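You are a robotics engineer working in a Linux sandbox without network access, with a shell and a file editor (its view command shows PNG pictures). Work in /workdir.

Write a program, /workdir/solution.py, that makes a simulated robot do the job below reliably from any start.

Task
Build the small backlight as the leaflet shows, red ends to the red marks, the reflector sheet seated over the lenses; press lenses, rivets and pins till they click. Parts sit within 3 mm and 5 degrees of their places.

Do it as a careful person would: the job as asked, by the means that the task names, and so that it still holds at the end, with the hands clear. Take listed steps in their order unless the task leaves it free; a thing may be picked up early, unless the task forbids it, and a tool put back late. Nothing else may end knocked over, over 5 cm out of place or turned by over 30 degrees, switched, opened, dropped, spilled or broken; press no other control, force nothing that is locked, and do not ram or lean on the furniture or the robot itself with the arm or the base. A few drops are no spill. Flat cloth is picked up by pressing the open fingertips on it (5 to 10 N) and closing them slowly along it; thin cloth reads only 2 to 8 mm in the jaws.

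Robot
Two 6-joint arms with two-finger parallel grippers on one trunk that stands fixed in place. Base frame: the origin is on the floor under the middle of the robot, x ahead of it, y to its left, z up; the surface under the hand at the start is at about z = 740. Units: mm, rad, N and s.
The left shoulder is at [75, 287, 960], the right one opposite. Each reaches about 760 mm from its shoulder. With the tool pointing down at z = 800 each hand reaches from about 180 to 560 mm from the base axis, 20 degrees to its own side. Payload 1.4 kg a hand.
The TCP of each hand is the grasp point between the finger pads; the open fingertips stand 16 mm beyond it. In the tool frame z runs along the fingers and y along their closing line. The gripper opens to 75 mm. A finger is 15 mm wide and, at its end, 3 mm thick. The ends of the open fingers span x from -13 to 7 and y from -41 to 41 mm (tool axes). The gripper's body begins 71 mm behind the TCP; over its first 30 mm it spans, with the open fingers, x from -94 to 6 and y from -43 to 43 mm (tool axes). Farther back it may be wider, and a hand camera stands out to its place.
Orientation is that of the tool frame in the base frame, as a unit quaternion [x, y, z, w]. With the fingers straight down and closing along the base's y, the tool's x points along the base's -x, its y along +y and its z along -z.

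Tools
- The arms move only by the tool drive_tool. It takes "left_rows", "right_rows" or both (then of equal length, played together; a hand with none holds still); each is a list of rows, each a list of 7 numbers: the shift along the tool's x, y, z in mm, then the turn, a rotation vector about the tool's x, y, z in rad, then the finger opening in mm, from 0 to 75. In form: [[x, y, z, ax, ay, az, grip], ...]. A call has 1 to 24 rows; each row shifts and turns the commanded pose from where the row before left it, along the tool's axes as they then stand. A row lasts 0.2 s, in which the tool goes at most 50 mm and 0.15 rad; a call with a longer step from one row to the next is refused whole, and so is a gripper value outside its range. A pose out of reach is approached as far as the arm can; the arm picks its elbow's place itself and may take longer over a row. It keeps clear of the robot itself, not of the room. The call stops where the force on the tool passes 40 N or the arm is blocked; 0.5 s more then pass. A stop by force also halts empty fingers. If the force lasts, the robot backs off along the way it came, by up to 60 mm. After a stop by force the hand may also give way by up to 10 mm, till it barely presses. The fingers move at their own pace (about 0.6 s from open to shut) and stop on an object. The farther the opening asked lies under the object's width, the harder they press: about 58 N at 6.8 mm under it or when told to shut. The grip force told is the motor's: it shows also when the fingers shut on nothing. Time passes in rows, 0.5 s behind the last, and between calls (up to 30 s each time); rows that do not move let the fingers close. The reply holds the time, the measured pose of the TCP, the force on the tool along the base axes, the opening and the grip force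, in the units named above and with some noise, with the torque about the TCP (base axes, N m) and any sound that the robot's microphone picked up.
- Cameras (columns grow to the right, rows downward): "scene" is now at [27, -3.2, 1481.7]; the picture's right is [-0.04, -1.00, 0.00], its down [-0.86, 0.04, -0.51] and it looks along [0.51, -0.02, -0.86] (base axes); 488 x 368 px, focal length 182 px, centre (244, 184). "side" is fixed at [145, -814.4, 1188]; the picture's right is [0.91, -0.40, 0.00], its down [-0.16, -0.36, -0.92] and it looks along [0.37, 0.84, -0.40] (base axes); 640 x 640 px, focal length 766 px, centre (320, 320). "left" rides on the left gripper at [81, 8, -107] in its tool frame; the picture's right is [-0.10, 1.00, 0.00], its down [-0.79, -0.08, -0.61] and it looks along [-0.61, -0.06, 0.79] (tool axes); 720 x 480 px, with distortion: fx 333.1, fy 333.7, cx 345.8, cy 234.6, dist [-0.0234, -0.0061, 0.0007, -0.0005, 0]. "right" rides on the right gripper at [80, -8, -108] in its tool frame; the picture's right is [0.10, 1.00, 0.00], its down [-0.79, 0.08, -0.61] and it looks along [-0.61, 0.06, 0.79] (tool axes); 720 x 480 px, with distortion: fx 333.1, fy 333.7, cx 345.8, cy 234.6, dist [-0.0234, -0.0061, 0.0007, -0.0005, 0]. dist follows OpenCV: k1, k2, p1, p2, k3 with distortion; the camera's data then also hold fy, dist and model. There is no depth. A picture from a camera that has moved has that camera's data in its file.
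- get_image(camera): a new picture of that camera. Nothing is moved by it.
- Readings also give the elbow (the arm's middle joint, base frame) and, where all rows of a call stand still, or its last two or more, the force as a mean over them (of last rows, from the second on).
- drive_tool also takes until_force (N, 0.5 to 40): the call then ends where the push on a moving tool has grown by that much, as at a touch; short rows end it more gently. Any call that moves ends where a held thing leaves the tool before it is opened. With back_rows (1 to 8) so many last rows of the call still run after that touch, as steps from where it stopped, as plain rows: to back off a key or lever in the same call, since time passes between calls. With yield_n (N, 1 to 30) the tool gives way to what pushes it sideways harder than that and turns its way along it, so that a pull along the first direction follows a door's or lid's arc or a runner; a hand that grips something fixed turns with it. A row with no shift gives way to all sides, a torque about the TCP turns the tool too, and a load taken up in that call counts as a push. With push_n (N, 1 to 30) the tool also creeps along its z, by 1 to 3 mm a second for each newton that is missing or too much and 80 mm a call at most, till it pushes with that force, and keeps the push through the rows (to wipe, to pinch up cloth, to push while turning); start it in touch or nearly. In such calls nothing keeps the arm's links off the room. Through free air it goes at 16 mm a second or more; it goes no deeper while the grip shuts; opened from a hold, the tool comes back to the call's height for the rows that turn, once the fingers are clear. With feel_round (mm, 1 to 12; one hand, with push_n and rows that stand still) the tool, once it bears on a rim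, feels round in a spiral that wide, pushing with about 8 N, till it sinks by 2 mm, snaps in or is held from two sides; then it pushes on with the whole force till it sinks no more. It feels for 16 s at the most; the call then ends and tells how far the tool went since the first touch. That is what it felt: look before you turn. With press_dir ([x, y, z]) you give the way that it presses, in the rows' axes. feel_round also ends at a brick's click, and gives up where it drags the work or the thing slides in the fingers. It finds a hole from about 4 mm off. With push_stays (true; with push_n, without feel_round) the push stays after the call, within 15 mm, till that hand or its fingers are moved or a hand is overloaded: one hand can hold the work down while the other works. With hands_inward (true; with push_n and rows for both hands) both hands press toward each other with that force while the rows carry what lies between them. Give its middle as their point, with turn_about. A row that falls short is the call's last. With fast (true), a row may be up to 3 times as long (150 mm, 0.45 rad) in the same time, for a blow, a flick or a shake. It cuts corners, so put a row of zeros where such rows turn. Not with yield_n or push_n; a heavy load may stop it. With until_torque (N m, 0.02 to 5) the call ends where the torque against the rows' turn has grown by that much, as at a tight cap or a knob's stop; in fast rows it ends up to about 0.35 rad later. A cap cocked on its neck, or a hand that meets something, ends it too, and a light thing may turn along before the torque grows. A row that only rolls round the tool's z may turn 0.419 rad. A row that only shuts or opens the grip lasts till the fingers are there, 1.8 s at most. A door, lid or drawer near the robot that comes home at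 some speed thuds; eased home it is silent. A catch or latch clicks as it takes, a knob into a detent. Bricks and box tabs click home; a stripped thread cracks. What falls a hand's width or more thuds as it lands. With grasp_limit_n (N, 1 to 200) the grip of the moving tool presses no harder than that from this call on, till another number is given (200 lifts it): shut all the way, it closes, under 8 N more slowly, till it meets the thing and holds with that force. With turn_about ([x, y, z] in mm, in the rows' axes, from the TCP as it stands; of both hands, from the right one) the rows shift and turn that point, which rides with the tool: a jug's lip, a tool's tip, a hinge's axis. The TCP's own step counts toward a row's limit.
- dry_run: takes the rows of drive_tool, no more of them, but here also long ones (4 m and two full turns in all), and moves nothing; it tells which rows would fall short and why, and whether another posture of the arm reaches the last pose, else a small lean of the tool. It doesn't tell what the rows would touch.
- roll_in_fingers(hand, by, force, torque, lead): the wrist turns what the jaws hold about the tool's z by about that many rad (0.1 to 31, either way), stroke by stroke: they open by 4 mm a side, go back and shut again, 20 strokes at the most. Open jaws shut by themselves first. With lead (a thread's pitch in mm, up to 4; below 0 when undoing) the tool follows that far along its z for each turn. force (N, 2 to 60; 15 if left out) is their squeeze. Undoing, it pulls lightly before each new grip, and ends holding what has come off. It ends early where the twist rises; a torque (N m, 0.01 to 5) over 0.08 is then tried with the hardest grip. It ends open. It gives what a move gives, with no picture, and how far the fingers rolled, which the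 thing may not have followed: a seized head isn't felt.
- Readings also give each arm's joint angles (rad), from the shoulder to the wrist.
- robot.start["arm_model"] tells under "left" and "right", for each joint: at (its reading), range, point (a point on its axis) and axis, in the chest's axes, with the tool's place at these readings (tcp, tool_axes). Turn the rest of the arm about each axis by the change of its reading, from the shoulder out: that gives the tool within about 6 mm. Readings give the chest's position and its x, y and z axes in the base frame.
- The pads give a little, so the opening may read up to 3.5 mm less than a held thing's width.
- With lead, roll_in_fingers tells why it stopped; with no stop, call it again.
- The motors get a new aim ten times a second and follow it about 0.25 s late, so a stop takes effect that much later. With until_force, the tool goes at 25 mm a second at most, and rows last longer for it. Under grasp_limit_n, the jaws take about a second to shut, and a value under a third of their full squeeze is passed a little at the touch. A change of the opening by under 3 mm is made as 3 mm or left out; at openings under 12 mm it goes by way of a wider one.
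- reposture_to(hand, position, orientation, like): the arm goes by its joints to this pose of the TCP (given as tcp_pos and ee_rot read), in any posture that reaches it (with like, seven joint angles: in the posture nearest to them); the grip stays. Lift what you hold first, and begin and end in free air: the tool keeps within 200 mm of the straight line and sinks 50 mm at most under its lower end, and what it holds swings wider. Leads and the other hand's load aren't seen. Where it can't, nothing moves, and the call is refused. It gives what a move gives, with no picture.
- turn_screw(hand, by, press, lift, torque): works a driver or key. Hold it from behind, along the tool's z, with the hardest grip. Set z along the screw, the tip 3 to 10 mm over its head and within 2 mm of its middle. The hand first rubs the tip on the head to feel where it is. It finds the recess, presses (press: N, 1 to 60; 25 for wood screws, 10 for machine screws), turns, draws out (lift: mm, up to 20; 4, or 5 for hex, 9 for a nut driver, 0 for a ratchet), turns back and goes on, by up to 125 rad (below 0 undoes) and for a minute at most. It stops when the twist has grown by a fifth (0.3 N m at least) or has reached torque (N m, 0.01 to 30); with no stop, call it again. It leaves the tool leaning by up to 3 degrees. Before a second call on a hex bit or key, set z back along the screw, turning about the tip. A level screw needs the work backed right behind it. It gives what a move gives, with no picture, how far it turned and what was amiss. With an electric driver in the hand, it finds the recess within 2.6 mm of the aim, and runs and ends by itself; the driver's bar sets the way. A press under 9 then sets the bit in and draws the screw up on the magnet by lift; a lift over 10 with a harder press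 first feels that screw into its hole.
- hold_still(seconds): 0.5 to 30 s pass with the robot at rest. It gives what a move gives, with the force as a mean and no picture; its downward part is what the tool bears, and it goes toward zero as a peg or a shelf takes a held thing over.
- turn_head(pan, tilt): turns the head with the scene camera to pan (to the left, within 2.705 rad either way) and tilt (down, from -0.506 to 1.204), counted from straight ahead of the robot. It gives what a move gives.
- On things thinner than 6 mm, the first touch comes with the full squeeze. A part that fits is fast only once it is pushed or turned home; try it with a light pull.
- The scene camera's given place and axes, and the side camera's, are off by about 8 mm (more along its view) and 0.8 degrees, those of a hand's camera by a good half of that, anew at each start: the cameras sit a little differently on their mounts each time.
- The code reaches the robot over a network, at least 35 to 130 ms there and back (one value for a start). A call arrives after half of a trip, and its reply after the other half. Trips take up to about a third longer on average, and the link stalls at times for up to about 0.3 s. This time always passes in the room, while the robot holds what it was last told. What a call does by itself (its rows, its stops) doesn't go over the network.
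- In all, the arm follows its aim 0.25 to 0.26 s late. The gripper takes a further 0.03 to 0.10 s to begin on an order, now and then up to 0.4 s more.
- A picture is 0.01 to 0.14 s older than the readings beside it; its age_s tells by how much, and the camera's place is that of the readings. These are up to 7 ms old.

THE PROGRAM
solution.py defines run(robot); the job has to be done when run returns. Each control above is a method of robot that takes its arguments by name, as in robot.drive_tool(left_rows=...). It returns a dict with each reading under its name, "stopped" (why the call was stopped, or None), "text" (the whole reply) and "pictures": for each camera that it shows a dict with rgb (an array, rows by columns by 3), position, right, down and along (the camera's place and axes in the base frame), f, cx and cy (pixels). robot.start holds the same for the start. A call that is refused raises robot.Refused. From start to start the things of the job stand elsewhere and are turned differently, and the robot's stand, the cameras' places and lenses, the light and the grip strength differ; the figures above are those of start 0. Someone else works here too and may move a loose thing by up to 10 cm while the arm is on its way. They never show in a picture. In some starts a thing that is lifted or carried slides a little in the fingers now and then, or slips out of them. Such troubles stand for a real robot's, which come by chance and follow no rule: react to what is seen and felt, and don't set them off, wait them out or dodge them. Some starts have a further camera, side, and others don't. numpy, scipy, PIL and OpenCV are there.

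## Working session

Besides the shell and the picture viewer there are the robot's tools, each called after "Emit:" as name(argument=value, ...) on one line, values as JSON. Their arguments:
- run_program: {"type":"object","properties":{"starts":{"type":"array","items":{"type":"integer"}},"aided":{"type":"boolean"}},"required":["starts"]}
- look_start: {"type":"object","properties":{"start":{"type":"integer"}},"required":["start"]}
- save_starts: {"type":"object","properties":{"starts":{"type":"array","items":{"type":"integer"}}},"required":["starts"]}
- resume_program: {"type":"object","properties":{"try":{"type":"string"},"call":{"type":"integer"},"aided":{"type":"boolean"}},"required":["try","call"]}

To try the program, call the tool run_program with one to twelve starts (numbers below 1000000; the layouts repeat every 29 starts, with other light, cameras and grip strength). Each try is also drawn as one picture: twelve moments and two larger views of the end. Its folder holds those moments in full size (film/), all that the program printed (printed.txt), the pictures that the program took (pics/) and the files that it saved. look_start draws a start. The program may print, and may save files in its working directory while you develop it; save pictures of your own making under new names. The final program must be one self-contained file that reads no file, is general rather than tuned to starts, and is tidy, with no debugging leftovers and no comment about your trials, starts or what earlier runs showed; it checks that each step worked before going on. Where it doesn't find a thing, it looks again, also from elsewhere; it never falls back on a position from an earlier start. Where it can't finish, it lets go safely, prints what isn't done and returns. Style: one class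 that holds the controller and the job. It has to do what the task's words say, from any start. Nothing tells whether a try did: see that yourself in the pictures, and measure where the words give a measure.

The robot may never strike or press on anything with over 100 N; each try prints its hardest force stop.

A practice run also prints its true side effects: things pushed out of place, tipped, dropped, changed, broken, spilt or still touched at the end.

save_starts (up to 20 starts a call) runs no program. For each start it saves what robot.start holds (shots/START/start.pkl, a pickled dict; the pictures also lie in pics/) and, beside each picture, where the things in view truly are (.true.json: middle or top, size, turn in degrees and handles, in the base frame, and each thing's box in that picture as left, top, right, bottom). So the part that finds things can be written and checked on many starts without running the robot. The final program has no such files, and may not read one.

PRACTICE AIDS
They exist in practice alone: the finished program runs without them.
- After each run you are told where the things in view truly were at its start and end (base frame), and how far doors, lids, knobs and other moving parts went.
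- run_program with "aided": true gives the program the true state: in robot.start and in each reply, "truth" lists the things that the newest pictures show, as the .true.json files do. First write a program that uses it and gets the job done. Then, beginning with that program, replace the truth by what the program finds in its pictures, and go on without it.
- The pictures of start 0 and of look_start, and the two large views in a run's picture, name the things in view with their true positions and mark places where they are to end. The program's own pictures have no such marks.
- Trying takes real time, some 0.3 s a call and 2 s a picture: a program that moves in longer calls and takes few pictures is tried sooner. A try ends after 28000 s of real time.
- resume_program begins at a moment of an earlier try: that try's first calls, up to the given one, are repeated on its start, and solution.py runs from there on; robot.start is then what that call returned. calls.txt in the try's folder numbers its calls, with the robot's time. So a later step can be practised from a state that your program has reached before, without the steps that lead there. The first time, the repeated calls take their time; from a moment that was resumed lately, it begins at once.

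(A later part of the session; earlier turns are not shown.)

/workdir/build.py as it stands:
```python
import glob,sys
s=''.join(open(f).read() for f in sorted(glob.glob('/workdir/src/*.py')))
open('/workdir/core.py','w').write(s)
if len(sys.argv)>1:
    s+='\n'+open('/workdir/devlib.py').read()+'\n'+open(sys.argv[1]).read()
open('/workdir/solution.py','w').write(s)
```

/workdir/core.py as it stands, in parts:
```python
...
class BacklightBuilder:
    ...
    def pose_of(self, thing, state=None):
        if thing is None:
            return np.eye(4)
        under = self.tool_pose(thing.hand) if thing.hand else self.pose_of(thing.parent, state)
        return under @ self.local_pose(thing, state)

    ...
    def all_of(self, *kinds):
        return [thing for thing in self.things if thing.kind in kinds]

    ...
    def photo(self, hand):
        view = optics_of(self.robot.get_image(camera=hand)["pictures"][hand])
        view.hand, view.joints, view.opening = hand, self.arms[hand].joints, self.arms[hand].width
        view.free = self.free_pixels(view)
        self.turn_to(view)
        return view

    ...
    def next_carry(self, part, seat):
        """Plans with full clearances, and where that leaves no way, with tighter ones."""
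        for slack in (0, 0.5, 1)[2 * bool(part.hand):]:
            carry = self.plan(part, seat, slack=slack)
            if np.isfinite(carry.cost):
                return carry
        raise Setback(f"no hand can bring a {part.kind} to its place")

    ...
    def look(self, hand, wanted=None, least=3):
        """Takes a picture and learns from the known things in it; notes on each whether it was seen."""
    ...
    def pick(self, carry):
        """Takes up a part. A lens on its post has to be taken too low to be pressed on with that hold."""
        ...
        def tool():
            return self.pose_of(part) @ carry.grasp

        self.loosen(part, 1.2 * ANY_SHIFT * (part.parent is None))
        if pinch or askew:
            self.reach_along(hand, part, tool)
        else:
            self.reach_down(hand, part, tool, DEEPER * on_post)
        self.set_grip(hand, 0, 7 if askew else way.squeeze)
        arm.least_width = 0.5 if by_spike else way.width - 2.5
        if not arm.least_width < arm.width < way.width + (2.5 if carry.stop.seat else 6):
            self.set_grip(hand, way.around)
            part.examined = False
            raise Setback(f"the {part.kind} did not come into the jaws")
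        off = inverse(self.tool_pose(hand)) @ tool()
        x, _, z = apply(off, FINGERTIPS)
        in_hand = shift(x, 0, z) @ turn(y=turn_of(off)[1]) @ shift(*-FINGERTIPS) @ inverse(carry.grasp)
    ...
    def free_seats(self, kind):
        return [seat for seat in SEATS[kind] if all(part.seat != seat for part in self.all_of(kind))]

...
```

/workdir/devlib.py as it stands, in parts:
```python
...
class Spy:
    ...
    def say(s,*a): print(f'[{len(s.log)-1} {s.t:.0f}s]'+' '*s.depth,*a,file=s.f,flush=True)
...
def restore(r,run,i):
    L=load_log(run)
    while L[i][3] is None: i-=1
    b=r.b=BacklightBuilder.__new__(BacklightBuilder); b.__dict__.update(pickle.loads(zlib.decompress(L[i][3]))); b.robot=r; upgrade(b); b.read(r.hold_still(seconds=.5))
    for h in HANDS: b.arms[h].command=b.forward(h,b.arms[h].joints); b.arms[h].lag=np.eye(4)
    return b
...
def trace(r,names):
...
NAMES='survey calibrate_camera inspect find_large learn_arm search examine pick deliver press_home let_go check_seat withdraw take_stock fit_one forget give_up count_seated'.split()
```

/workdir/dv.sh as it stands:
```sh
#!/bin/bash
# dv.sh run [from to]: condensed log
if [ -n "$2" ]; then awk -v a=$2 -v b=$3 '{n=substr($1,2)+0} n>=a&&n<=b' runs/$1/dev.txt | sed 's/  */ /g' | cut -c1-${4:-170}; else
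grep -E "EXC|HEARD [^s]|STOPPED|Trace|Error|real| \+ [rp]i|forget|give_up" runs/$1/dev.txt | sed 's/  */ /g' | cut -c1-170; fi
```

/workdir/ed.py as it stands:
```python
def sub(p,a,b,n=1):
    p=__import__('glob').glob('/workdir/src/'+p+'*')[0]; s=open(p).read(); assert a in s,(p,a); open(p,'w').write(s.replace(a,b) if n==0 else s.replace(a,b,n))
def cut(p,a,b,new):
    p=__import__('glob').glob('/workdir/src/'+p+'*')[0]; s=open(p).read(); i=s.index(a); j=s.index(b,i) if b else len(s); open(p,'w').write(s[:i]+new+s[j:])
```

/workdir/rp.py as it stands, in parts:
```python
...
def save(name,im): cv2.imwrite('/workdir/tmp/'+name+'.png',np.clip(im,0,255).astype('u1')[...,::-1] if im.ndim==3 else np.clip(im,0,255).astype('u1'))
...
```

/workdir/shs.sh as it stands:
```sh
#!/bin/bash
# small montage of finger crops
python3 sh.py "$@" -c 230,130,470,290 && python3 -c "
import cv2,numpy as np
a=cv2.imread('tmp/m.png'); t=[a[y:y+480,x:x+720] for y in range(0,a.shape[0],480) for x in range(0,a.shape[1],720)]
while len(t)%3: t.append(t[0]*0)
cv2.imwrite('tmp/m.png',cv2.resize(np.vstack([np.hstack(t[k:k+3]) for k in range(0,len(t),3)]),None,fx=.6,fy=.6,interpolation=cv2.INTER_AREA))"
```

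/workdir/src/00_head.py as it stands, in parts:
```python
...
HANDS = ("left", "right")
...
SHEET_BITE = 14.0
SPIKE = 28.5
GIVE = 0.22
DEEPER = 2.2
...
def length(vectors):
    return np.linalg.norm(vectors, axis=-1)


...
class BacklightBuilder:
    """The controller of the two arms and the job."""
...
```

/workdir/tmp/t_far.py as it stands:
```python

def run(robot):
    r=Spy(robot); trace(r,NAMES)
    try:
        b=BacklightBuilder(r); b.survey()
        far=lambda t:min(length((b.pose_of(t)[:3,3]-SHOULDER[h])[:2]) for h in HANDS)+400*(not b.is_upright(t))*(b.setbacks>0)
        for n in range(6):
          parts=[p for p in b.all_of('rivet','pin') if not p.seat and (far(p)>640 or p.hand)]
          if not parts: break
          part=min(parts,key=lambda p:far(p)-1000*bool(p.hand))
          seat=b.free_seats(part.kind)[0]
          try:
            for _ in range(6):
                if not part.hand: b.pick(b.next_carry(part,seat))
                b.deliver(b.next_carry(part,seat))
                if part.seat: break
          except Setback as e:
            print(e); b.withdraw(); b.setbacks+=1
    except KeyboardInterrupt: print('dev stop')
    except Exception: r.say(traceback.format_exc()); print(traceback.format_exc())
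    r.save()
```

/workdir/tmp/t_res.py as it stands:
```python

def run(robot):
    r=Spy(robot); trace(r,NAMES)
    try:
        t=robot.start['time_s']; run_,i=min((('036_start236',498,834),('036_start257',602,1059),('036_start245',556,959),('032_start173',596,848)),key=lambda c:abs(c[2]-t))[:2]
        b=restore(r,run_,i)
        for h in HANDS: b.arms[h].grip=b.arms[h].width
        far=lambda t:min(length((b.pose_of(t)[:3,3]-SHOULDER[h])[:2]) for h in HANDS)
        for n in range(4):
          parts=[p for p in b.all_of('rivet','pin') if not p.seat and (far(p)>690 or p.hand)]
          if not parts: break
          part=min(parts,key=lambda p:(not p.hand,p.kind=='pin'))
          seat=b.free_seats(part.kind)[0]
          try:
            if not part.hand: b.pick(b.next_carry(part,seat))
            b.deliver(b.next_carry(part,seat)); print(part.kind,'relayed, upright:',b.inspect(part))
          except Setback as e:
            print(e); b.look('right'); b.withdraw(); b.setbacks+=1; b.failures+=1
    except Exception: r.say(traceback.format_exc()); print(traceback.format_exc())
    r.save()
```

Emit:
resume_program(try="036_start245", call=554, aided=true)

```text
start 245: the program ran to its end; ended at 1021 s after 41 calls; force stops 0; side effects: none; picture: runs/040_start245/film.png
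truly, at the start (base frame, mm): small backlight pan middle [442.0, 201.0, 759.0], turned 90.0 degrees; short backlight strip middle [505.0, -123.0, 765.0], turned 0.0 degrees; short backlight strip middle [505.0, -173.0, 765.0], turned 0.0 degrees; small reflector sheet middle [495.0, 532.0, 753.0], turned -1.0 degrees; clip-on lens middle [360.0, -230.0, 765.0], turned -90.0 degrees; clip-on lens middle [402.0, -230.0, 765.0], turned -90.0 degrees; clip-on lens middle [444.0, -230.0, 765.0], turned -90.0 degrees; clip-on lens middle [486.0, -230.0, 765.0], turned -90.0 degrees; clip-on lens middle [360.0, -280.0, 765.0], turned -90.0 degrees; clip-on lens middle [402.0, -280.0, 765.0], turned -90.0 degrees; clip-on lens middle [444.0, -280.0, 765.0], turned -90.0 degrees; clip-on lens middle [486.0, -280.0, 765.0], turned -90.0 degrees; push rivet middle [437.0, -30.0, 749.0], turned -35.0 degrees; push rivet middle [604.0, 81.0, 749.0], turned 172.0 degrees; push rivet middle [646.0, -63.0, 749.0], turned -88.0 degrees; push rivet middle [394.0, -33.0, 749.0], turned -103.0 degrees
truly, at the end (base frame, mm): small backlight pan middle [441.0, 200.0, 759.0], turned 90.0 degrees; short backlight strip middle [407.0, 202.0, 751.0], turned 90.0 degrees; small reflector sheet middle [440.0, 202.0, 764.0], turned -90.0 degrees; clip-on lens middle [475.0, 167.0, 755.0], turned -39.0 degrees; clip-on lens middle [476.0, 237.0, 755.0], turned -30.0 degrees; clip-on lens middle [407.0, 167.0, 755.0], turned -60.0 degrees; clip-on lens middle [475.0, 99.0, 755.0], turned -41.0 degrees; clip-on lens middle [408.0, 305.0, 755.0], turned 40.0 degrees; clip-on lens middle [407.0, 99.0, 755.0], turned -50.0 degrees; push rivet middle [500.0, 272.0, 753.0], turned 6.0 degrees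; push rivet middle [382.0, 272.0, 753.0], turned -37.0 degrees; push rivet middle [500.0, 132.0, 753.0], turned -85.0 degrees; support pin middle [776.0, -21.0, 747.0], turned 63.0 degrees; support pin middle [441.0, 133.0, 761.0], turned -3.0 degrees; support pin middle [441.0, 77.0, 761.0], turned 17.0 degrees; support pin middle [400.0, -14.0, 757.0], turned -75.0 degrees
pin relayed, upright: True
the pin did not come into the jaws
```

Emit:
resume_program(try="036_start236", call=496, aided=true)

```text
start 236: the program ran to its end; ended at 954 s after 70 calls; force stops 0; side effects: none; picture: runs/041_start236/film.png
truly, at the start (base frame, mm): small backlight pan middle [500.0, 187.0, 759.0], turned -90.0 degrees; short backlight strip middle [514.0, -78.0, 765.0], turned 1.0 degrees; short backlight strip middle [515.0, -128.0, 765.0], turned 1.0 degrees; small reflector sheet middle [508.0, 552.0, 753.0], turned -4.0 degrees; clip-on lens middle [370.0, -187.0, 765.0], turned -89.0 degrees; clip-on lens middle [412.0, -187.0, 765.0], turned -89.0 degrees; clip-on lens middle [454.0, -186.0, 765.0], turned -89.0 degrees; clip-on lens middle [496.0, -185.0, 765.0], turned -89.0 degrees; clip-on lens middle [371.0, -237.0, 765.0], turned -89.0 degrees; clip-on lens middle [413.0, -237.0, 765.0], turned -89.0 degrees; clip-on lens middle [455.0, -236.0, 765.0], turned -89.0 degrees; clip-on lens middle [497.0, -235.0, 765.0], turned -89.0 degrees; push rivet middle [352.0, -8.0, 749.0], turned 53.0 degrees; push rivet middle [464.0, -296.0, 749.0], turned -23.0 degrees; push rivet middle [767.0, -123.0, 749.0], turned -1.0 degrees; push rivet middle [432.0, -30.0, 749.0], turned -83.0 degrees
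truly, at the end (base frame, mm): small backlight pan middle [500.0, 187.0, 759.0], turned -90.0 degrees; short backlight strip middle [534.0, 185.0, 751.0], turned -90.0 degrees; short backlight strip middle [466.0, 185.0, 751.0], turned -90.0 degrees; small reflector sheet middle [498.0, 186.0, 765.0], turned -90.0 degrees; clip-on lens middle [534.0, 82.0, 755.0], turned -61.0 degrees; clip-on lens middle [534.0, 150.0, 755.0], turned -50.0 degrees; clip-on lens middle [534.0, 288.0, 755.0], turned -40.0 degrees; clip-on lens middle [465.0, 82.0, 755.0], turned -61.0 degrees; clip-on lens middle [534.0, 220.0, 755.0], turned -40.0 degrees; clip-on lens middle [466.0, 220.0, 755.0], turned -30.0 degrees; clip-on lens middle [466.0, 288.0, 755.0], turned -30.0 degrees; clip-on lens middle [466.0, 150.0, 755.0], turned -61.0 degrees; push rivet middle [558.0, 115.0, 753.0], turned 84.0 degrees; push rivet middle [440.0, 116.0, 753.0], turned 32.0 degrees; push rivet middle [357.0, 196.0, 749.0], turned 21.0 degrees; push rivet middle [559.0, 255.0, 753.0], turned -54.0 degrees
rivet relayed, upright: True
pin relayed, upright: True
```

```bash
cd /workdir && ./dv.sh 040_start245 0 200 170 | tail -36; echo; ./dv.sh 041_start236 0 200 150 | grep -a "grip\|pick\|EXC\|deliver" | tail -32
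```

```text
[13 978s] mv [ 784.2 -277.6 768.5] miss [ 0.3 -0.5 -0.1] F [-3.3 0.01 1.08] w 14.5
[14 980s] grip (0, 7) 2.9 [ 784.6 -278. 768.5]
[15 982s] mv [ 784.6 -278. 808.5] miss [ 0.9 0.6 -1.7] F [ 4.61 0.18 -1.81] w 2.9
[16 982s] look right pin#28:67/0.25/d1.0
[16 982s] load w 2.9 [ 1.95 0.83 0.17 -1.34 0.69 3. ] pin#27:69/0.59/d3.3
[16 982s] deliver right pin#27[ 785.7 -292. 778.3]y2t28 cost16.6 lean61 -> [399. -13. 740.]
[18 990s] look right 
[18 990s] load w 2.9 [ 2.12 0.28 0.85 -2.36 3.08 4.53] pin#27:78/0.36/d0.8
[19 992s] mv [405. -13.2 776.5] miss [-0.1 -0.1 0.6] F [-0.97 -1.92 1.67] w 2.9
[20 993s] mv [405. -13.2 772. ] miss [-0.6 -0.2 0.2] F [-0.24 -0.82 1.55] w 2.9
[21 994s] mv [405. -13.2 770. ] miss [ 0.3 -0. 0.4] F [-1.1 -1.8 0.3] w 2.9
[21 994s] let_go right [399. -13. 740.] None
[22 995s] grip (23,) 22.9 [405.4 -13.3 770.6]
[23 997s] mv [405.4 -11.9 805.6] miss [ 0.8 -0.3 -0.4] F [ 0.82 0.89 -2.25] w 22.9
[23 997s] inspect pin#27[399. -13. 740.]y-30t0
[25 1000s] look right ('pin', True) sheet#10:5/0.28/d0.2 pin#28:65/0.21/d1.2 pin#27:68/0.18/d3.1
[25 1000s] pick right pin#28[ 764.9 -121.2 739.4]y0t0 cost35.9 lean65 -> [329. -9. 740.]
[27 1006s] look right ('pin', True) pin#28:89/0.38/d1.3
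[28 1008s] mv [ 752.4 -123.6 776.8] miss [-0.7 -0.5 -0.2] F [-4.96 -1.28 1.75] w 12.8
[29 1008s] look right ('pin', True) pin#28:79/0.40/d0.6
[30 1010s] mv [ 758.7 -123.5 774.2] miss [1.1 0.1 2. ] F [-6.83 -1.35 1.88] w 12.8
[31 1011s] mv [ 758.7 -123.5 774.2] miss [0.6 0.5 1.4] F [-1.1 0.19 1.48] w 12.8
[32 1012s] mv [ 758.7 -123.5 774.2] miss [-0.6 0. -1. ] F [ 2.22 0.62 -0.13] w 12.8
[33 1012s] look right ('pin', True) pin#28:78/0.35/d1.6
[34 1014s] mv [ 765. -123.6 771.4] miss [ 0.1 -0.3 0.6] F [-6.21 -0.81 1.95] w 12.8
[35 1014s] look right ('pin', True) pin#28:77/0.32/d1.2
[36 1016s] mv [ 770.4 -123.6 768.9] miss [-0.2 0. -0.2] F [-4.83 -1.14 1.5 ] w 12.8
[37 1016s] look right ('pin', True) pin#28:67/0.33/d0.5
[38 1018s] grip (0, 7) 0.0 [ 771.6 -125. 768.7]
[39 1019s] grip (26,) 26.1 [ 770.4 -124.9 766.9]
[39 1019s] EXC RuntimeError('the pin did not come into the jaws')
[40 1019s] look right 
[40 1019s] withdraw
[41 1021s] mv [ 761.5 -150.8 801.7] miss [ 0.2 -0.9 -2.6] F [ 5.95 1.52 -1.97] w 26.1
[41 1021s] forget pin#28[ 765.2 -121.2 739.5]y1t0
[41 1021s] real 93 cpu 12

[1 836s] pick right rivet#22[ 766.4 -123.8 740. ]y-2t0 cost31.5 lean62 -> [359. 195. 740.]
[29 871s] grip (0, 7) 14.5 [ 771.2 -118.8 754.1]
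[31 872s] deliver right rivet#22[ 763.1 -123. 771.4]y0t8 cost15.4 lean63 -> [359. 195. 740.]
[37 887s] grip (23,) 23.5 [358. 202. 754.8]
[42 900s] pick right pin#27[ 785.7 -325.9 740. ]y2t0 cost24.2 lean61 -> [363. 293. 740.]
[57 924s] grip (0, 7) 3.2 [ 792.8 -324. 769.5]
[59 925s] deliver right pin#27[ 785.2 -331.5 775.6]y-0t15 cost16.1 lean62 -> [363. 293. 740.]
[65 940s] grip (23,) 23.2 [366.8 298.8 770.5]
```

```bash
cd /workdir && ./shs.sh 040_start245 12 16 27 33 35 37 40 2>&1 | tail -1; ./shs.sh 040_start245 16 27 33 35 37 40
```

```text
(no output)
```

View /workdir/tmp/m.png

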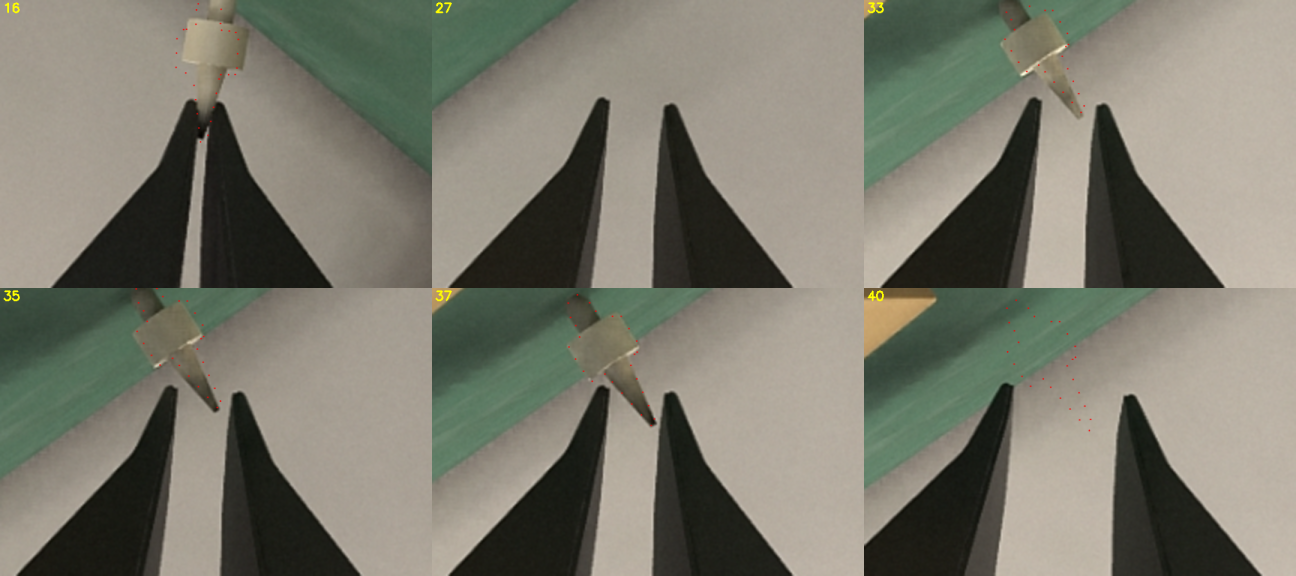

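```bash
cd /workdir && tail -8 runs/040_start245/calls.txt | cut -c1-150; cat > tmp/t_res2.py <<'E'

def run(robot):
    r=Spy(robot); trace(r,NAMES)
    try:
        b=restore(r,'036_start245',556)
        for h in HANDS: b.arms[h].grip=b.arms[h].width
        part=min(b.all_of('pin'),key=lambda p:length(b.pose_of(p)[:2,3]-(766,-122)))
        f=BacklightBuilder.set_grip
        def set_grip(b,hand,opening,force=None):
            if opening==0:
                for w in (9.5,6.3,3.1):
                    f(b,hand,w,force); b.photo(hand)
            f(b,hand,opening,force)
        BacklightBuilder.set_grip=set_grip
        seat=b.free_seats(part.kind)[0]
        try:
            b.pick(b.next_carry(part,seat))
        except Setback as e:
            print(e); b.look('right')
    except Exception: r.say(traceback.format_exc()); print(traceback.format_exc())
    r.save()
E
python3 build.py tmp/t_res2.py
```

```text
588 1014.2 s drive_tool
589 1014.4 s get_image
590 1016.2 s drive_tool
591 1016.3 s get_image
592 1017.6 s drive_tool
593 1018.7 s drive_tool
594 1018.8 s get_image
595 1021.1 s drive_tool
```

Emit:
resume_program(try="036_start245", call=554, aided=true)

```text
start 245: the program ran to its end; ended at 989 s after 25 calls; force stops 0; side effects: none; picture: runs/042_start245/film.png
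truly, at the start (base frame, mm): small backlight pan middle [442.0, 201.0, 759.0], turned 90.0 degrees; short backlight strip middle [505.0, -123.0, 765.0], turned 0.0 degrees; short backlight strip middle [505.0, -173.0, 765.0], turned 0.0 degrees; small reflector sheet middle [495.0, 532.0, 753.0], turned -1.0 degrees; clip-on lens middle [360.0, -230.0, 765.0], turned -90.0 degrees; clip-on lens middle [402.0, -230.0, 765.0], turned -90.0 degrees; clip-on lens middle [444.0, -230.0, 765.0], turned -90.0 degrees; clip-on lens middle [486.0, -230.0, 765.0], turned -90.0 degrees; clip-on lens middle [360.0, -280.0, 765.0], turned -90.0 degrees; clip-on lens middle [402.0, -280.0, 765.0], turned -90.0 degrees; clip-on lens middle [444.0, -280.0, 765.0], turned -90.0 degrees; clip-on lens middle [486.0, -280.0, 765.0], turned -90.0 degrees; push rivet middle [437.0, -30.0, 749.0], turned -35.0 degrees; push rivet middle [604.0, 81.0, 749.0], turned 172.0 degrees; push rivet middle [646.0, -63.0, 749.0], turned -88.0 degrees; push rivet middle [394.0, -33.0, 749.0], turned -103.0 degrees
truly, at the end (base frame, mm): small backlight pan middle [441.0, 200.0, 759.0], turned 90.0 degrees; short backlight strip middle [407.0, 202.0, 751.0], turned 90.0 degrees; small reflector sheet middle [440.0, 202.0, 764.0], turned -90.0 degrees; clip-on lens middle [475.0, 167.0, 755.0], turned -39.0 degrees; clip-on lens middle [476.0, 237.0, 755.0], turned -30.0 degrees; clip-on lens middle [407.0, 167.0, 755.0], turned -60.0 degrees; clip-on lens middle [475.0, 99.0, 755.0], turned -41.0 degrees; clip-on lens middle [408.0, 305.0, 755.0], turned 40.0 degrees; clip-on lens middle [407.0, 99.0, 755.0], turned -50.0 degrees; push rivet middle [500.0, 272.0, 753.0], turned 6.0 degrees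; push rivet middle [382.0, 272.0, 753.0], turned -37.0 degrees; push rivet middle [500.0, 132.0, 753.0], turned -85.0 degrees; support pin middle [756.0, -117.0, 747.0], turned -31.0 degrees; support pin middle [441.0, 133.0, 761.0], turned -3.0 degrees; support pin middle [441.0, 77.0, 761.0], turned 17.0 degrees; support pin middle [777.0, -281.0, 757.0], turned -48.0 degrees
the pin did not come into the jaws
```

```bash
cd /workdir && ./dv.sh 042_start245 0 200 170 | tail -26
```

```text
[1 961s] pick right pin#28[ 765.9 -122.2 740. ]y0t0 cost35.3 lean65 -> [399. -13. 740.]
[3 967s] look right ('pin', True) pin#27:73/0.29/d1.2 pin#28:91/0.39/d0.9
[4 969s] mv [ 753.5 -124.5 777.4] miss [-1.5 -0. -0.4] F [-6.64 -1.91 1.99] w 14.5
[5 970s] mv [ 753.5 -124.5 777.4] miss [1.1 0.5 2. ] F [-3.91 -1. 1.4 ] w 14.5
[6 972s] mv [ 753.5 -124.5 777.4] miss [-1.2 -0.7 -2.3] F [ 3.58 0.6 -1.34] w 14.5
[7 973s] mv [ 753.5 -124.5 777.4] miss [0.6 0.2 0.8] F [-5.06 -1.29 1.06] w 14.5
[8 973s] look right ('pin', True) pin#27:70/0.33/d0.7 pin#28:76/0.46/d0.7
[9 975s] mv [ 760.2 -124.5 774.2] miss [-0.5 0.2 1. ] F [-5.36 -0.9 1.55] w 14.5
[10 976s] mv [ 760.2 -124.5 774.2] miss [ 0.5 -0.1 0.4] F [-5.91 -1.31 1.9 ] w 14.5
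[11 976s] look right ('pin', True) pin#28:77/0.40/d2.1
[12 978s] mv [ 766.6 -124.4 771.3] miss [-0.4 0.2 0.1] F [-6.11 -1.1 2.02] w 14.5
[13 978s] look right ('pin', True) pin#28:62/0.42/d1.3
[14 980s] mv [ 772.1 -124.3 768.7] miss [ 0.8 -0.1 0.5] F [-2.29 -0.18 1.13] w 14.5
[15 980s] look right ('pin', True) pin#28:64/0.45/d0.9
[16 982s] mv [ 772.3 -124.4 768.6] miss [ 0.3 0. -0.2] F [ 1.06 0.46 -0.2 ] w 14.5
[17 983s] grip (9.5, 7) 9.6 [ 772.4 -125. 767.5]
[19 985s] grip (6.3, 7) 6.4 [ 772.4 -125.5 767.2]
[21 986s] grip (3.1, 7) 3.8 [ 772.4 -125.6 767.3]
[23 988s] grip (0, 7) 0.0 [ 772.4 -125.6 767.3]
[24 989s] grip (26, None) 26.1 [ 772.4 -125.7 767.3]
[24 989s] EXC RuntimeError('the pin did not come into the jaws')
[25 989s] look right 
[25 989s] real 50 cpu 5
```

```bash
cd /workdir && cat > tmp/a43.py <<'E'
import sys; from rp import *
R=Rep(sys.argv[1]); ims=[]
for i in map(int,sys.argv[2:]):
    im=list(dec(R.L[i][2])['pictures'].values())[0]['rgb'][115:235,280:400]
    im=cv2.resize(im,None,fx=3.4,fy=3.4,interpolation=cv2.INTER_CUBIC); im=(255*(im/255.)**.7).astype('u1'); cv2.putText(im,str(i),(5,20),0,.7,(255,255,0),2); ims.append(im)
while len(ims)%3: ims.append(ims[0]*0)
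save('m',np.vstack([np.hstack(ims[k:k+3]) for k in range(0,len(ims),3)]))
E
PYTHONPATH=$PYTHONPATH:. python3 tmp/a43.py 042_start245 13 15 18 20 22 25
```

```text
(no output)
```

View /workdir/tmp/m.png

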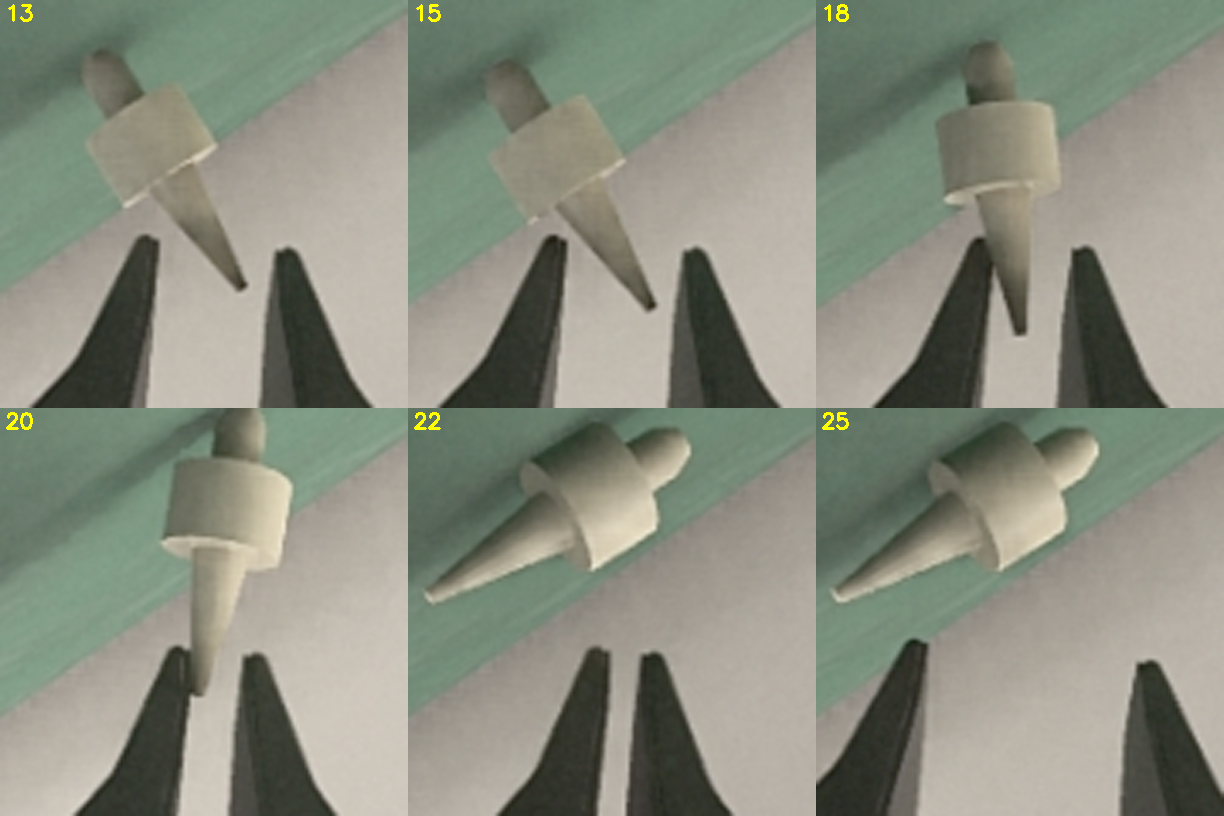

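```bash
cd /workdir && cat > tmp/e1.py <<'E'
from ed import *
sub('60','self.set_grip(hand, 0, 7 if askew else way.squeeze)','self.set_grip(hand, 0, UNLIMITED if by_spike else way.squeeze)')
sub('00','SPIKE = 28.5','SPIKE = 28.5\nUNLIMITED = 200')
E
PYTHONPATH=. python3 tmp/e1.py && python3 build.py tmp/t_res.py
```

```text
(no output)
```

Emit:
resume_program(try="036_start245", call=554, aided=true)

```text
start 245: the program ran to its end; ended at 1038 s after 50 calls; force stops 0; side effects: none; picture: runs/043_start245/film.png
truly, at the start (base frame, mm): small backlight pan middle [442.0, 201.0, 759.0], turned 90.0 degrees; short backlight strip middle [505.0, -123.0, 765.0], turned 0.0 degrees; short backlight strip middle [505.0, -173.0, 765.0], turned 0.0 degrees; small reflector sheet middle [495.0, 532.0, 753.0], turned -1.0 degrees; clip-on lens middle [360.0, -230.0, 765.0], turned -90.0 degrees; clip-on lens middle [402.0, -230.0, 765.0], turned -90.0 degrees; clip-on lens middle [444.0, -230.0, 765.0], turned -90.0 degrees; clip-on lens middle [486.0, -230.0, 765.0], turned -90.0 degrees; clip-on lens middle [360.0, -280.0, 765.0], turned -90.0 degrees; clip-on lens middle [402.0, -280.0, 765.0], turned -90.0 degrees; clip-on lens middle [444.0, -280.0, 765.0], turned -90.0 degrees; clip-on lens middle [486.0, -280.0, 765.0], turned -90.0 degrees; push rivet middle [437.0, -30.0, 749.0], turned -35.0 degrees; push rivet middle [604.0, 81.0, 749.0], turned 172.0 degrees; push rivet middle [646.0, -63.0, 749.0], turned -88.0 degrees; push rivet middle [394.0, -33.0, 749.0], turned -103.0 degrees
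truly, at the end (base frame, mm): small backlight pan middle [441.0, 200.0, 759.0], turned 90.0 degrees; short backlight strip middle [475.0, 202.0, 751.0], turned 90.0 degrees; short backlight strip middle [407.0, 202.0, 751.0], turned 90.0 degrees; small reflector sheet middle [440.0, 202.0, 764.0], turned -90.0 degrees; clip-on lens middle [475.0, 167.0, 755.0], turned -39.0 degrees; clip-on lens middle [476.0, 237.0, 755.0], turned -30.0 degrees; clip-on lens middle [407.0, 167.0, 755.0], turned -60.0 degrees; clip-on lens middle [475.0, 99.0, 755.0], turned -41.0 degrees; clip-on lens middle [476.0, 305.0, 755.0], turned 1.0 degrees; clip-on lens middle [408.0, 305.0, 755.0], turned 40.0 degrees; clip-on lens middle [408.0, 237.0, 755.0], turned -80.0 degrees; clip-on lens middle [407.0, 99.0, 755.0], turned -50.0 degrees; push rivet middle [500.0, 272.0, 753.0], turned 6.0 degrees; push rivet middle [382.0, 132.0, 753.0], turned 133.0 degrees; push rivet middle [382.0, 272.0, 753.0], turned -37.0 degrees; push rivet middle [500.0, 132.0, 753.0], turned -85.0 degrees
pin relayed, upright: True
pin relayed, upright: True
```

```bash
cd /workdir && ./dv.sh 043_start245 0 200 150 | grep -a "grip\|pick\|EXC\|deliver\|load" | tail -32
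```

```text
[1 961s] pick right pin#27[ 779. -280.9 740. ]y-1t0 cost29.4 lean64 -> [399. -13. 740.]
[14 979s] grip (0, 200) 2.0 [ 784.1 -277.5 769. ]
[16 981s] load w 2.0 [ 2.23 0.18 1.14 -0.13 2.32 0.39] pin#27:68/0.28/d2.7
[16 981s] deliver right pin#27[ 785.7 -294. 777.2]y1t30 cost17.3 lean62 -> [399. -13. 740.]
[18 988s] load w 2.0 [ 2.34 0.12 1.53 -0.29 3.91 0.68] pin#27:63/0.25/d0.6
[22 994s] grip (23,) 22.9 [404.3 -13.1 771.9]
[25 999s] pick right pin#28[ 765. -121.2 739.5]y2t0 cost35.4 lean68 -> [ 349. -117. 752.]
[39 1018s] grip (0, 200) 1.7 [ 768.5 -115.4 768.9]
[41 1019s] load w 1.7 [ 2.49 -0.62 1.44 0.61 0.63 -1.71] pin#28:64/0.22/d3.2
[41 1019s] deliver right pin#28[ 780.2 -134.4 780.4]y9t40 cost17.3 lean63 -> [ 349. -117. 752.]
[43 1027s] load w 1.4 [ 2.57 -0.2 1.81 0.73 0.36 -1.57] pin#28:56/0.55/d0.7
[47 1032s] grip (23,) 23.5 [ 350.6 -111.1 783.8]
```

```bash
cd /workdir && cat > tmp/e1.py <<'E'
from ed import *
sub('60','self.set_grip(hand, 0, UNLIMITED if by_spike else way.squeeze)','self.set_grip(hand, 0, 20 if askew else way.squeeze)')
sub('00','\nUNLIMITED = 200','')
E
PYTHONPATH=. python3 tmp/e1.py && sed -i 's/far(p)>640/far(p)>670/' tmp/t_far.py && python3 build.py tmp/t_far.py
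```

```text
(no output)
```

Emit:
run_program(starts=[33,42,54,57,71,83], aided=true)

```text
start 33: the program ran to its end; ended at 296 s after 130 calls; force stops 0; side effects: none; picture: runs/044_start33/film.png
truly, at the start (base frame, mm): small backlight pan middle [500.0, 187.0, 759.0], turned -90.0 degrees; short backlight strip middle [514.0, -78.0, 765.0], turned 1.0 degrees; short backlight strip middle [515.0, -128.0, 765.0], turned 1.0 degrees; small reflector sheet middle [508.0, 552.0, 753.0], turned -4.0 degrees; clip-on lens middle [370.0, -187.0, 765.0], turned -89.0 degrees; clip-on lens middle [412.0, -187.0, 765.0], turned -89.0 degrees; clip-on lens middle [454.0, -186.0, 765.0], turned -89.0 degrees; clip-on lens middle [496.0, -185.0, 765.0], turned -89.0 degrees; clip-on lens middle [371.0, -237.0, 765.0], turned -89.0 degrees; clip-on lens middle [413.0, -237.0, 765.0], turned -89.0 degrees; clip-on lens middle [455.0, -236.0, 765.0], turned -89.0 degrees; clip-on lens middle [497.0, -235.0, 765.0], turned -89.0 degrees; push rivet middle [352.0, -8.0, 749.0], turned 53.0 degrees; push rivet middle [464.0, -296.0, 749.0], turned -23.0 degrees; push rivet middle [767.0, -123.0, 749.0], turned -1.0 degrees; push rivet middle [432.0, -30.0, 749.0], turned -83.0 degrees
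truly, at the end (base frame, mm): small backlight pan middle [498.0, 187.0, 759.0], turned -90.0 degrees; short backlight strip middle [514.0, -78.0, 765.0], turned 1.0 degrees; short backlight strip middle [515.0, -128.0, 765.0], turned 1.0 degrees; small reflector sheet middle [508.0, 552.0, 753.0], turned -4.0 degrees; clip-on lens middle [370.0, -187.0, 765.0], turned -89.0 degrees; clip-on lens middle [412.0, -187.0, 765.0], turned -89.0 degrees; clip-on lens middle [454.0, -186.0, 765.0], turned -89.0 degrees; clip-on lens middle [496.0, -185.0, 765.0], turned -89.0 degrees; clip-on lens middle [371.0, -237.0, 765.0], turned -89.0 degrees; clip-on lens middle [413.0, -237.0, 765.0], turned -89.0 degrees; clip-on lens middle [455.0, -236.0, 765.0], turned -89.0 degrees; clip-on lens middle [497.0, -235.0, 765.0], turned -89.0 degrees; push rivet middle [352.0, -8.0, 749.0], turned 53.0 degrees; push rivet middle [781.0, -120.0, 747.0], turned -78.0 degrees; support pin middle [395.0, -310.0, 757.0], turned 77.0 degrees; support pin middle [637.0, 110.0, 757.0], turned -114.0 degrees
the rivet did not come into the jaws

start 42: the program ran to its end; ended at 304 s after 155 calls; force stops 0; side effects: none; picture: runs/044_start42/film.png
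truly, at the start (base frame, mm): small backlight pan middle [442.0, 201.0, 759.0], turned 90.0 degrees; short backlight strip middle [505.0, -123.0, 765.0], turned 0.0 degrees; short backlight strip middle [505.0, -173.0, 765.0], turned 0.0 degrees; small reflector sheet middle [495.0, 532.0, 753.0], turned -1.0 degrees; clip-on lens middle [360.0, -230.0, 765.0], turned -90.0 degrees; clip-on lens middle [402.0, -230.0, 765.0], turned -90.0 degrees; clip-on lens middle [444.0, -230.0, 765.0], turned -90.0 degrees; clip-on lens middle [486.0, -230.0, 765.0], turned -90.0 degrees; clip-on lens middle [360.0, -280.0, 765.0], turned -90.0 degrees; clip-on lens middle [402.0, -280.0, 765.0], turned -90.0 degrees; clip-on lens middle [444.0, -280.0, 765.0], turned -90.0 degrees; clip-on lens middle [486.0, -280.0, 765.0], turned -90.0 degrees; push rivet middle [437.0, -30.0, 749.0], turned -35.0 degrees; push rivet middle [604.0, 81.0, 749.0], turned 172.0 degrees; push rivet middle [646.0, -63.0, 749.0], turned -88.0 degrees; push rivet middle [394.0, -33.0, 749.0], turned -103.0 degrees
truly, at the end (base frame, mm): small backlight pan middle [440.0, 200.0, 759.0], turned 90.0 degrees; short backlight strip middle [505.0, -123.0, 765.0], turned 0.0 degrees; short backlight strip middle [505.0, -173.0, 765.0], turned 0.0 degrees; small reflector sheet middle [495.0, 532.0, 753.0], turned -1.0 degrees; clip-on lens middle [360.0, -230.0, 765.0], turned -90.0 degrees; clip-on lens middle [402.0, -230.0, 765.0], turned -90.0 degrees; clip-on lens middle [444.0, -230.0, 765.0], turned -90.0 degrees; clip-on lens middle [486.0, -230.0, 765.0], turned -90.0 degrees; clip-on lens middle [360.0, -280.0, 765.0], turned -90.0 degrees; clip-on lens middle [402.0, -280.0, 765.0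], turned -90.0 degrees; clip-on lens middle [444.0, -280.0, 765.0], turned -90.0 degrees; clip-on lens middle [486.0, -280.0, 765.0], turned -90.0 degrees; push rivet middle [437.0, -30.0, 749.0], turned -35.0 degrees; push rivet middle [604.0, 81.0, 749.0], turned 172.0 degrees; push rivet middle [646.0, -63.0, 749.0], turned -88.0 degrees; push rivet middle [394.0, -33.0, 749.0], turned -103.0 degrees

start 54: the program ran to its end; ended at 327 s after 130 calls; force stops 0; side effects: none; picture: runs/044_start54/film.png
truly, at the start (base frame, mm): small backlight pan middle [463.0, 146.0, 759.0], turned -96.0 degrees; short backlight strip middle [455.0, -123.0, 765.0], turned 0.0 degrees; short backlight strip middle [455.0, -173.0, 765.0], turned 0.0 degrees; small reflector sheet middle [455.0, 531.0, 753.0], turned -31.0 degrees; clip-on lens middle [310.0, -230.0, 765.0], turned -90.0 degrees; clip-on lens middle [352.0, -230.0, 765.0], turned -90.0 degrees; clip-on lens middle [394.0, -230.0, 765.0], turned -90.0 degrees; clip-on lens middle [436.0, -230.0, 765.0], turned -90.0 degrees; clip-on lens middle [310.0, -280.0, 765.0], turned -90.0 degrees; clip-on lens middle [352.0, -280.0, 765.0], turned -90.0 degrees; clip-on lens middle [394.0, -280.0, 765.0], turned -90.0 degrees; clip-on lens middle [436.0, -280.0, 765.0], turned -90.0 degrees; push rivet middle [772.0, -183.0, 749.0], turned -41.0 degrees; push rivet middle [677.0, -257.0, 749.0], turned 91.0 degrees; push rivet middle [620.0, -337.0, 749.0], turned 51.0 degrees; push rivet middle [432.0, -78.0, 749.0], turned 48.0 degrees
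truly, at the end (base frame, mm): small backlight pan middle [463.0, 146.0, 759.0], turned -96.0 degrees; short backlight strip middle [455.0, -123.0, 765.0], turned 0.0 degrees; short backlight strip middle [455.0, -173.0, 765.0], turned 0.0 degrees; small reflector sheet middle [455.0, 531.0, 753.0], turned -31.0 degrees; clip-on lens middle [310.0, -230.0, 765.0], turned -90.0 degrees; clip-on lens middle [352.0, -230.0, 765.0], turned -90.0 degrees; clip-on lens middle [394.0, -230.0, 765.0], turned -90.0 degrees; clip-on lens middle [436.0, -230.0, 765.0], turned -90.0 degrees; clip-on lens middle [310.0, -280.0, 765.0], turned -90.0 degrees; clip-on lens middle [352.0, -280.0, 765.0], turned -90.0 degrees; clip-on lens middle [394.0, -280.0, 765.0], turned -90.0 degrees; clip-on lens middle [436.0, -280.0, 765.0], turned -90.0 degrees; push rivet middle [411.0, 219.0, 753.0], turned -49.0 degrees; push rivet middle [670.0, -353.0, 749.0], turned -98.0 degrees; push rivet middle [620.0, -337.0, 749.0], turned 51.0 degrees; push rivet middle [432.0, -78.0, 749.0], turned 48.0 degrees

start 57: the program ran to its end; ended at 252 s after 119 calls; force stops 0; side effects: none; picture: runs/044_start57/film.png
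truly, at the start (base frame, mm): small backlight pan middle [477.0, 230.0, 759.0], turned -90.0 degrees; short backlight strip middle [455.0, -23.0, 765.0], turned 0.0 degrees; short backlight strip middle [455.0, -73.0, 765.0], turned 0.0 degrees; small reflector sheet middle [488.0, 633.0, 753.0], turned 21.0 degrees; clip-on lens middle [310.0, -130.0, 765.0], turned -90.0 degrees; clip-on lens middle [352.0, -130.0, 765.0], turned -90.0 degrees; clip-on lens middle [394.0, -130.0, 765.0], turned -90.0 degrees; clip-on lens middle [436.0, -130.0, 765.0], turned -90.0 degrees; clip-on lens middle [310.0, -180.0, 765.0], turned -90.0 degrees; clip-on lens middle [352.0, -180.0, 765.0], turned -90.0 degrees; clip-on lens middle [394.0, -180.0, 765.0], turned -90.0 degrees; clip-on lens middle [436.0, -180.0, 765.0], turned -90.0 degrees; push rivet middle [321.0, 146.0, 749.0], turned 170.0 degrees; push rivet middle [564.0, -249.0, 747.0], turned -125.0 degrees; push rivet middle [356.0, -294.0, 749.0], turned -57.0 degrees; push rivet middle [324.0, 77.0, 749.0], turned 144.0 degrees
truly, at the end (base frame, mm): small backlight pan middle [473.0, 229.0, 759.0], turned -88.0 degrees; short backlight strip middle [455.0, -23.0, 765.0], turned 0.0 degrees; short backlight strip middle [455.0, -73.0, 765.0], turned 0.0 degrees; small reflector sheet middle [488.0, 633.0, 753.0], turned 21.0 degrees; clip-on lens middle [310.0, -130.0, 765.0], turned -90.0 degrees; clip-on lens middle [352.0, -130.0, 765.0], turned -90.0 degrees; clip-on lens middle [394.0, -130.0, 765.0], turned -90.0 degrees; clip-on lens middle [436.0, -130.0, 765.0], turned -90.0 degrees; clip-on lens middle [310.0, -180.0, 765.0], turned -90.0 degrees; clip-on lens middle [352.0, -180.0, 765.0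], turned -90.0 degrees; clip-on lens middle [394.0, -180.0, 765.0], turned -90.0 degrees; clip-on lens middle [436.0, -180.0, 765.0], turned -90.0 degrees; push rivet middle [321.0, 146.0, 749.0], turned 170.0 degrees; push rivet middle [564.0, -249.0, 747.0], turned -125.0 degrees; push rivet middle [356.0, -294.0, 749.0], turned -57.0 degrees; push rivet middle [324.0, 77.0, 749.0], turned 144.0 degrees

start 71: the program ran to its end; ended at 501 s after 296 calls; force stops 0; side effects: none; picture: runs/044_start71/film.png
truly, at the start (base frame, mm): small backlight pan middle [442.0, 201.0, 759.0], turned 90.0 degrees; short backlight strip middle [505.0, -123.0, 765.0], turned 0.0 degrees; short backlight strip middle [505.0, -173.0, 765.0], turned 0.0 degrees; small reflector sheet middle [495.0, 532.0, 753.0], turned -1.0 degrees; clip-on lens middle [360.0, -230.0, 765.0], turned -90.0 degrees; clip-on lens middle [402.0, -230.0, 765.0], turned -90.0 degrees; clip-on lens middle [444.0, -230.0, 765.0], turned -90.0 degrees; clip-on lens middle [486.0, -230.0, 765.0], turned -90.0 degrees; clip-on lens middle [360.0, -280.0, 765.0], turned -90.0 degrees; clip-on lens middle [402.0, -280.0, 765.0], turned -90.0 degrees; clip-on lens middle [444.0, -280.0, 765.0], turned -90.0 degrees; clip-on lens middle [486.0, -280.0, 765.0], turned -90.0 degrees; push rivet middle [437.0, -30.0, 749.0], turned -35.0 degrees; push rivet middle [604.0, 81.0, 749.0], turned 172.0 degrees; push rivet middle [646.0, -63.0, 749.0], turned -88.0 degrees; push rivet middle [394.0, -33.0, 749.0], turned -103.0 degrees
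truly, at the end (base frame, mm): small backlight pan middle [441.0, 201.0, 759.0], turned 90.0 degrees; short backlight strip middle [500.0, -118.0, 765.0], turned 0.0 degrees; short backlight strip middle [500.0, -168.0, 765.0], turned 0.0 degrees; small reflector sheet middle [495.0, 532.0, 753.0], turned -1.0 degrees; clip-on lens middle [355.0, -226.0, 765.0], turned -90.0 degrees; clip-on lens middle [397.0, -225.0, 765.0], turned -90.0 degrees; clip-on lens middle [439.0, -225.0, 765.0], turned -90.0 degrees; clip-on lens middle [481.0, -225.0, 765.0], turned -90.0 degrees; clip-on lens middle [355.0, -276.0, 765.0], turned -90.0 degrees; clip-on lens middle [397.0, -275.0, 765.0], turned -90.0 degrees; clip-on lens middle [439.0, -275.0, 765.0], turned -90.0 degrees; clip-on lens middle [481.0, -275.0, 765.0], turned -90.0 degrees; push rivet middle [437.0, -30.0, 749.0], turned -35.0 degrees; push rivet middle [604.0, 81.0, 749.0], turned 172.0 degrees; push rivet middle [646.0, -63.0, 749.0], turned -88.0 degrees; push rivet middle [350.0, -71.0, 749.0], turned 2.0 degrees
the pin has turned in the fingers
the fingers do not get round the pin
the fingers do not get round the pin
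the pin is not where it was

start 83: the program ran to its end; ended at 266 s after 112 calls; force stops 0; side effects: none; picture: runs/044_start83/film.png
truly, at the start (base frame, mm): small backlight pan middle [463.0, 146.0, 759.0], turned -96.0 degrees; short backlight strip middle [455.0, -123.0, 765.0], turned 0.0 degrees; short backlight strip middle [455.0, -173.0, 765.0], turned 0.0 degrees; small reflector sheet middle [455.0, 531.0, 753.0], turned -31.0 degrees; clip-on lens middle [310.0, -230.0, 765.0], turned -90.0 degrees; clip-on lens middle [352.0, -230.0, 765.0], turned -90.0 degrees; clip-on lens middle [394.0, -230.0, 765.0], turned -90.0 degrees; clip-on lens middle [436.0, -230.0, 765.0], turned -90.0 degrees; clip-on lens middle [310.0, -280.0, 765.0], turned -90.0 degrees; clip-on lens middle [352.0, -280.0, 765.0], turned -90.0 degrees; clip-on lens middle [394.0, -280.0, 765.0], turned -90.0 degrees; clip-on lens middle [436.0, -280.0, 765.0], turned -90.0 degrees; push rivet middle [772.0, -183.0, 749.0], turned -41.0 degrees; push rivet middle [677.0, -257.0, 749.0], turned 91.0 degrees; push rivet middle [620.0, -337.0, 749.0], turned 51.0 degrees; push rivet middle [432.0, -78.0, 749.0], turned 48.0 degrees
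truly, at the end (base frame, mm): small backlight pan middle [463.0, 146.0, 759.0], turned -96.0 degrees; short backlight strip middle [455.0, -123.0, 765.0], turned 0.0 degrees; short backlight strip middle [455.0, -173.0, 765.0], turned 0.0 degrees; small reflector sheet middle [455.0, 531.0, 753.0], turned -31.0 degrees; clip-on lens middle [310.0, -230.0, 765.0], turned -90.0 degrees; clip-on lens middle [352.0, -230.0, 765.0], turned -90.0 degrees; clip-on lens middle [394.0, -230.0, 765.0], turned -90.0 degrees; clip-on lens middle [436.0, -230.0, 765.0], turned -90.0 degrees; clip-on lens middle [310.0, -280.0, 765.0], turned -90.0 degrees; clip-on lens middle [352.0, -280.0, 765.0], turned -90.0 degrees; clip-on lens middle [394.0, -280.0, 765.0], turned -90.0 degrees; clip-on lens middle [436.0, -280.0, 765.0], turned -90.0 degrees; push rivet middle [411.0, 219.0, 753.0], turned -39.0 degrees; push rivet middle [677.0, -257.0, 749.0], turned 91.0 degrees; push rivet middle [620.0, -337.0, 749.0], turned 51.0 degrees; push rivet middle [432.0, -78.0, 749.0], turned 48.0 degrees
```

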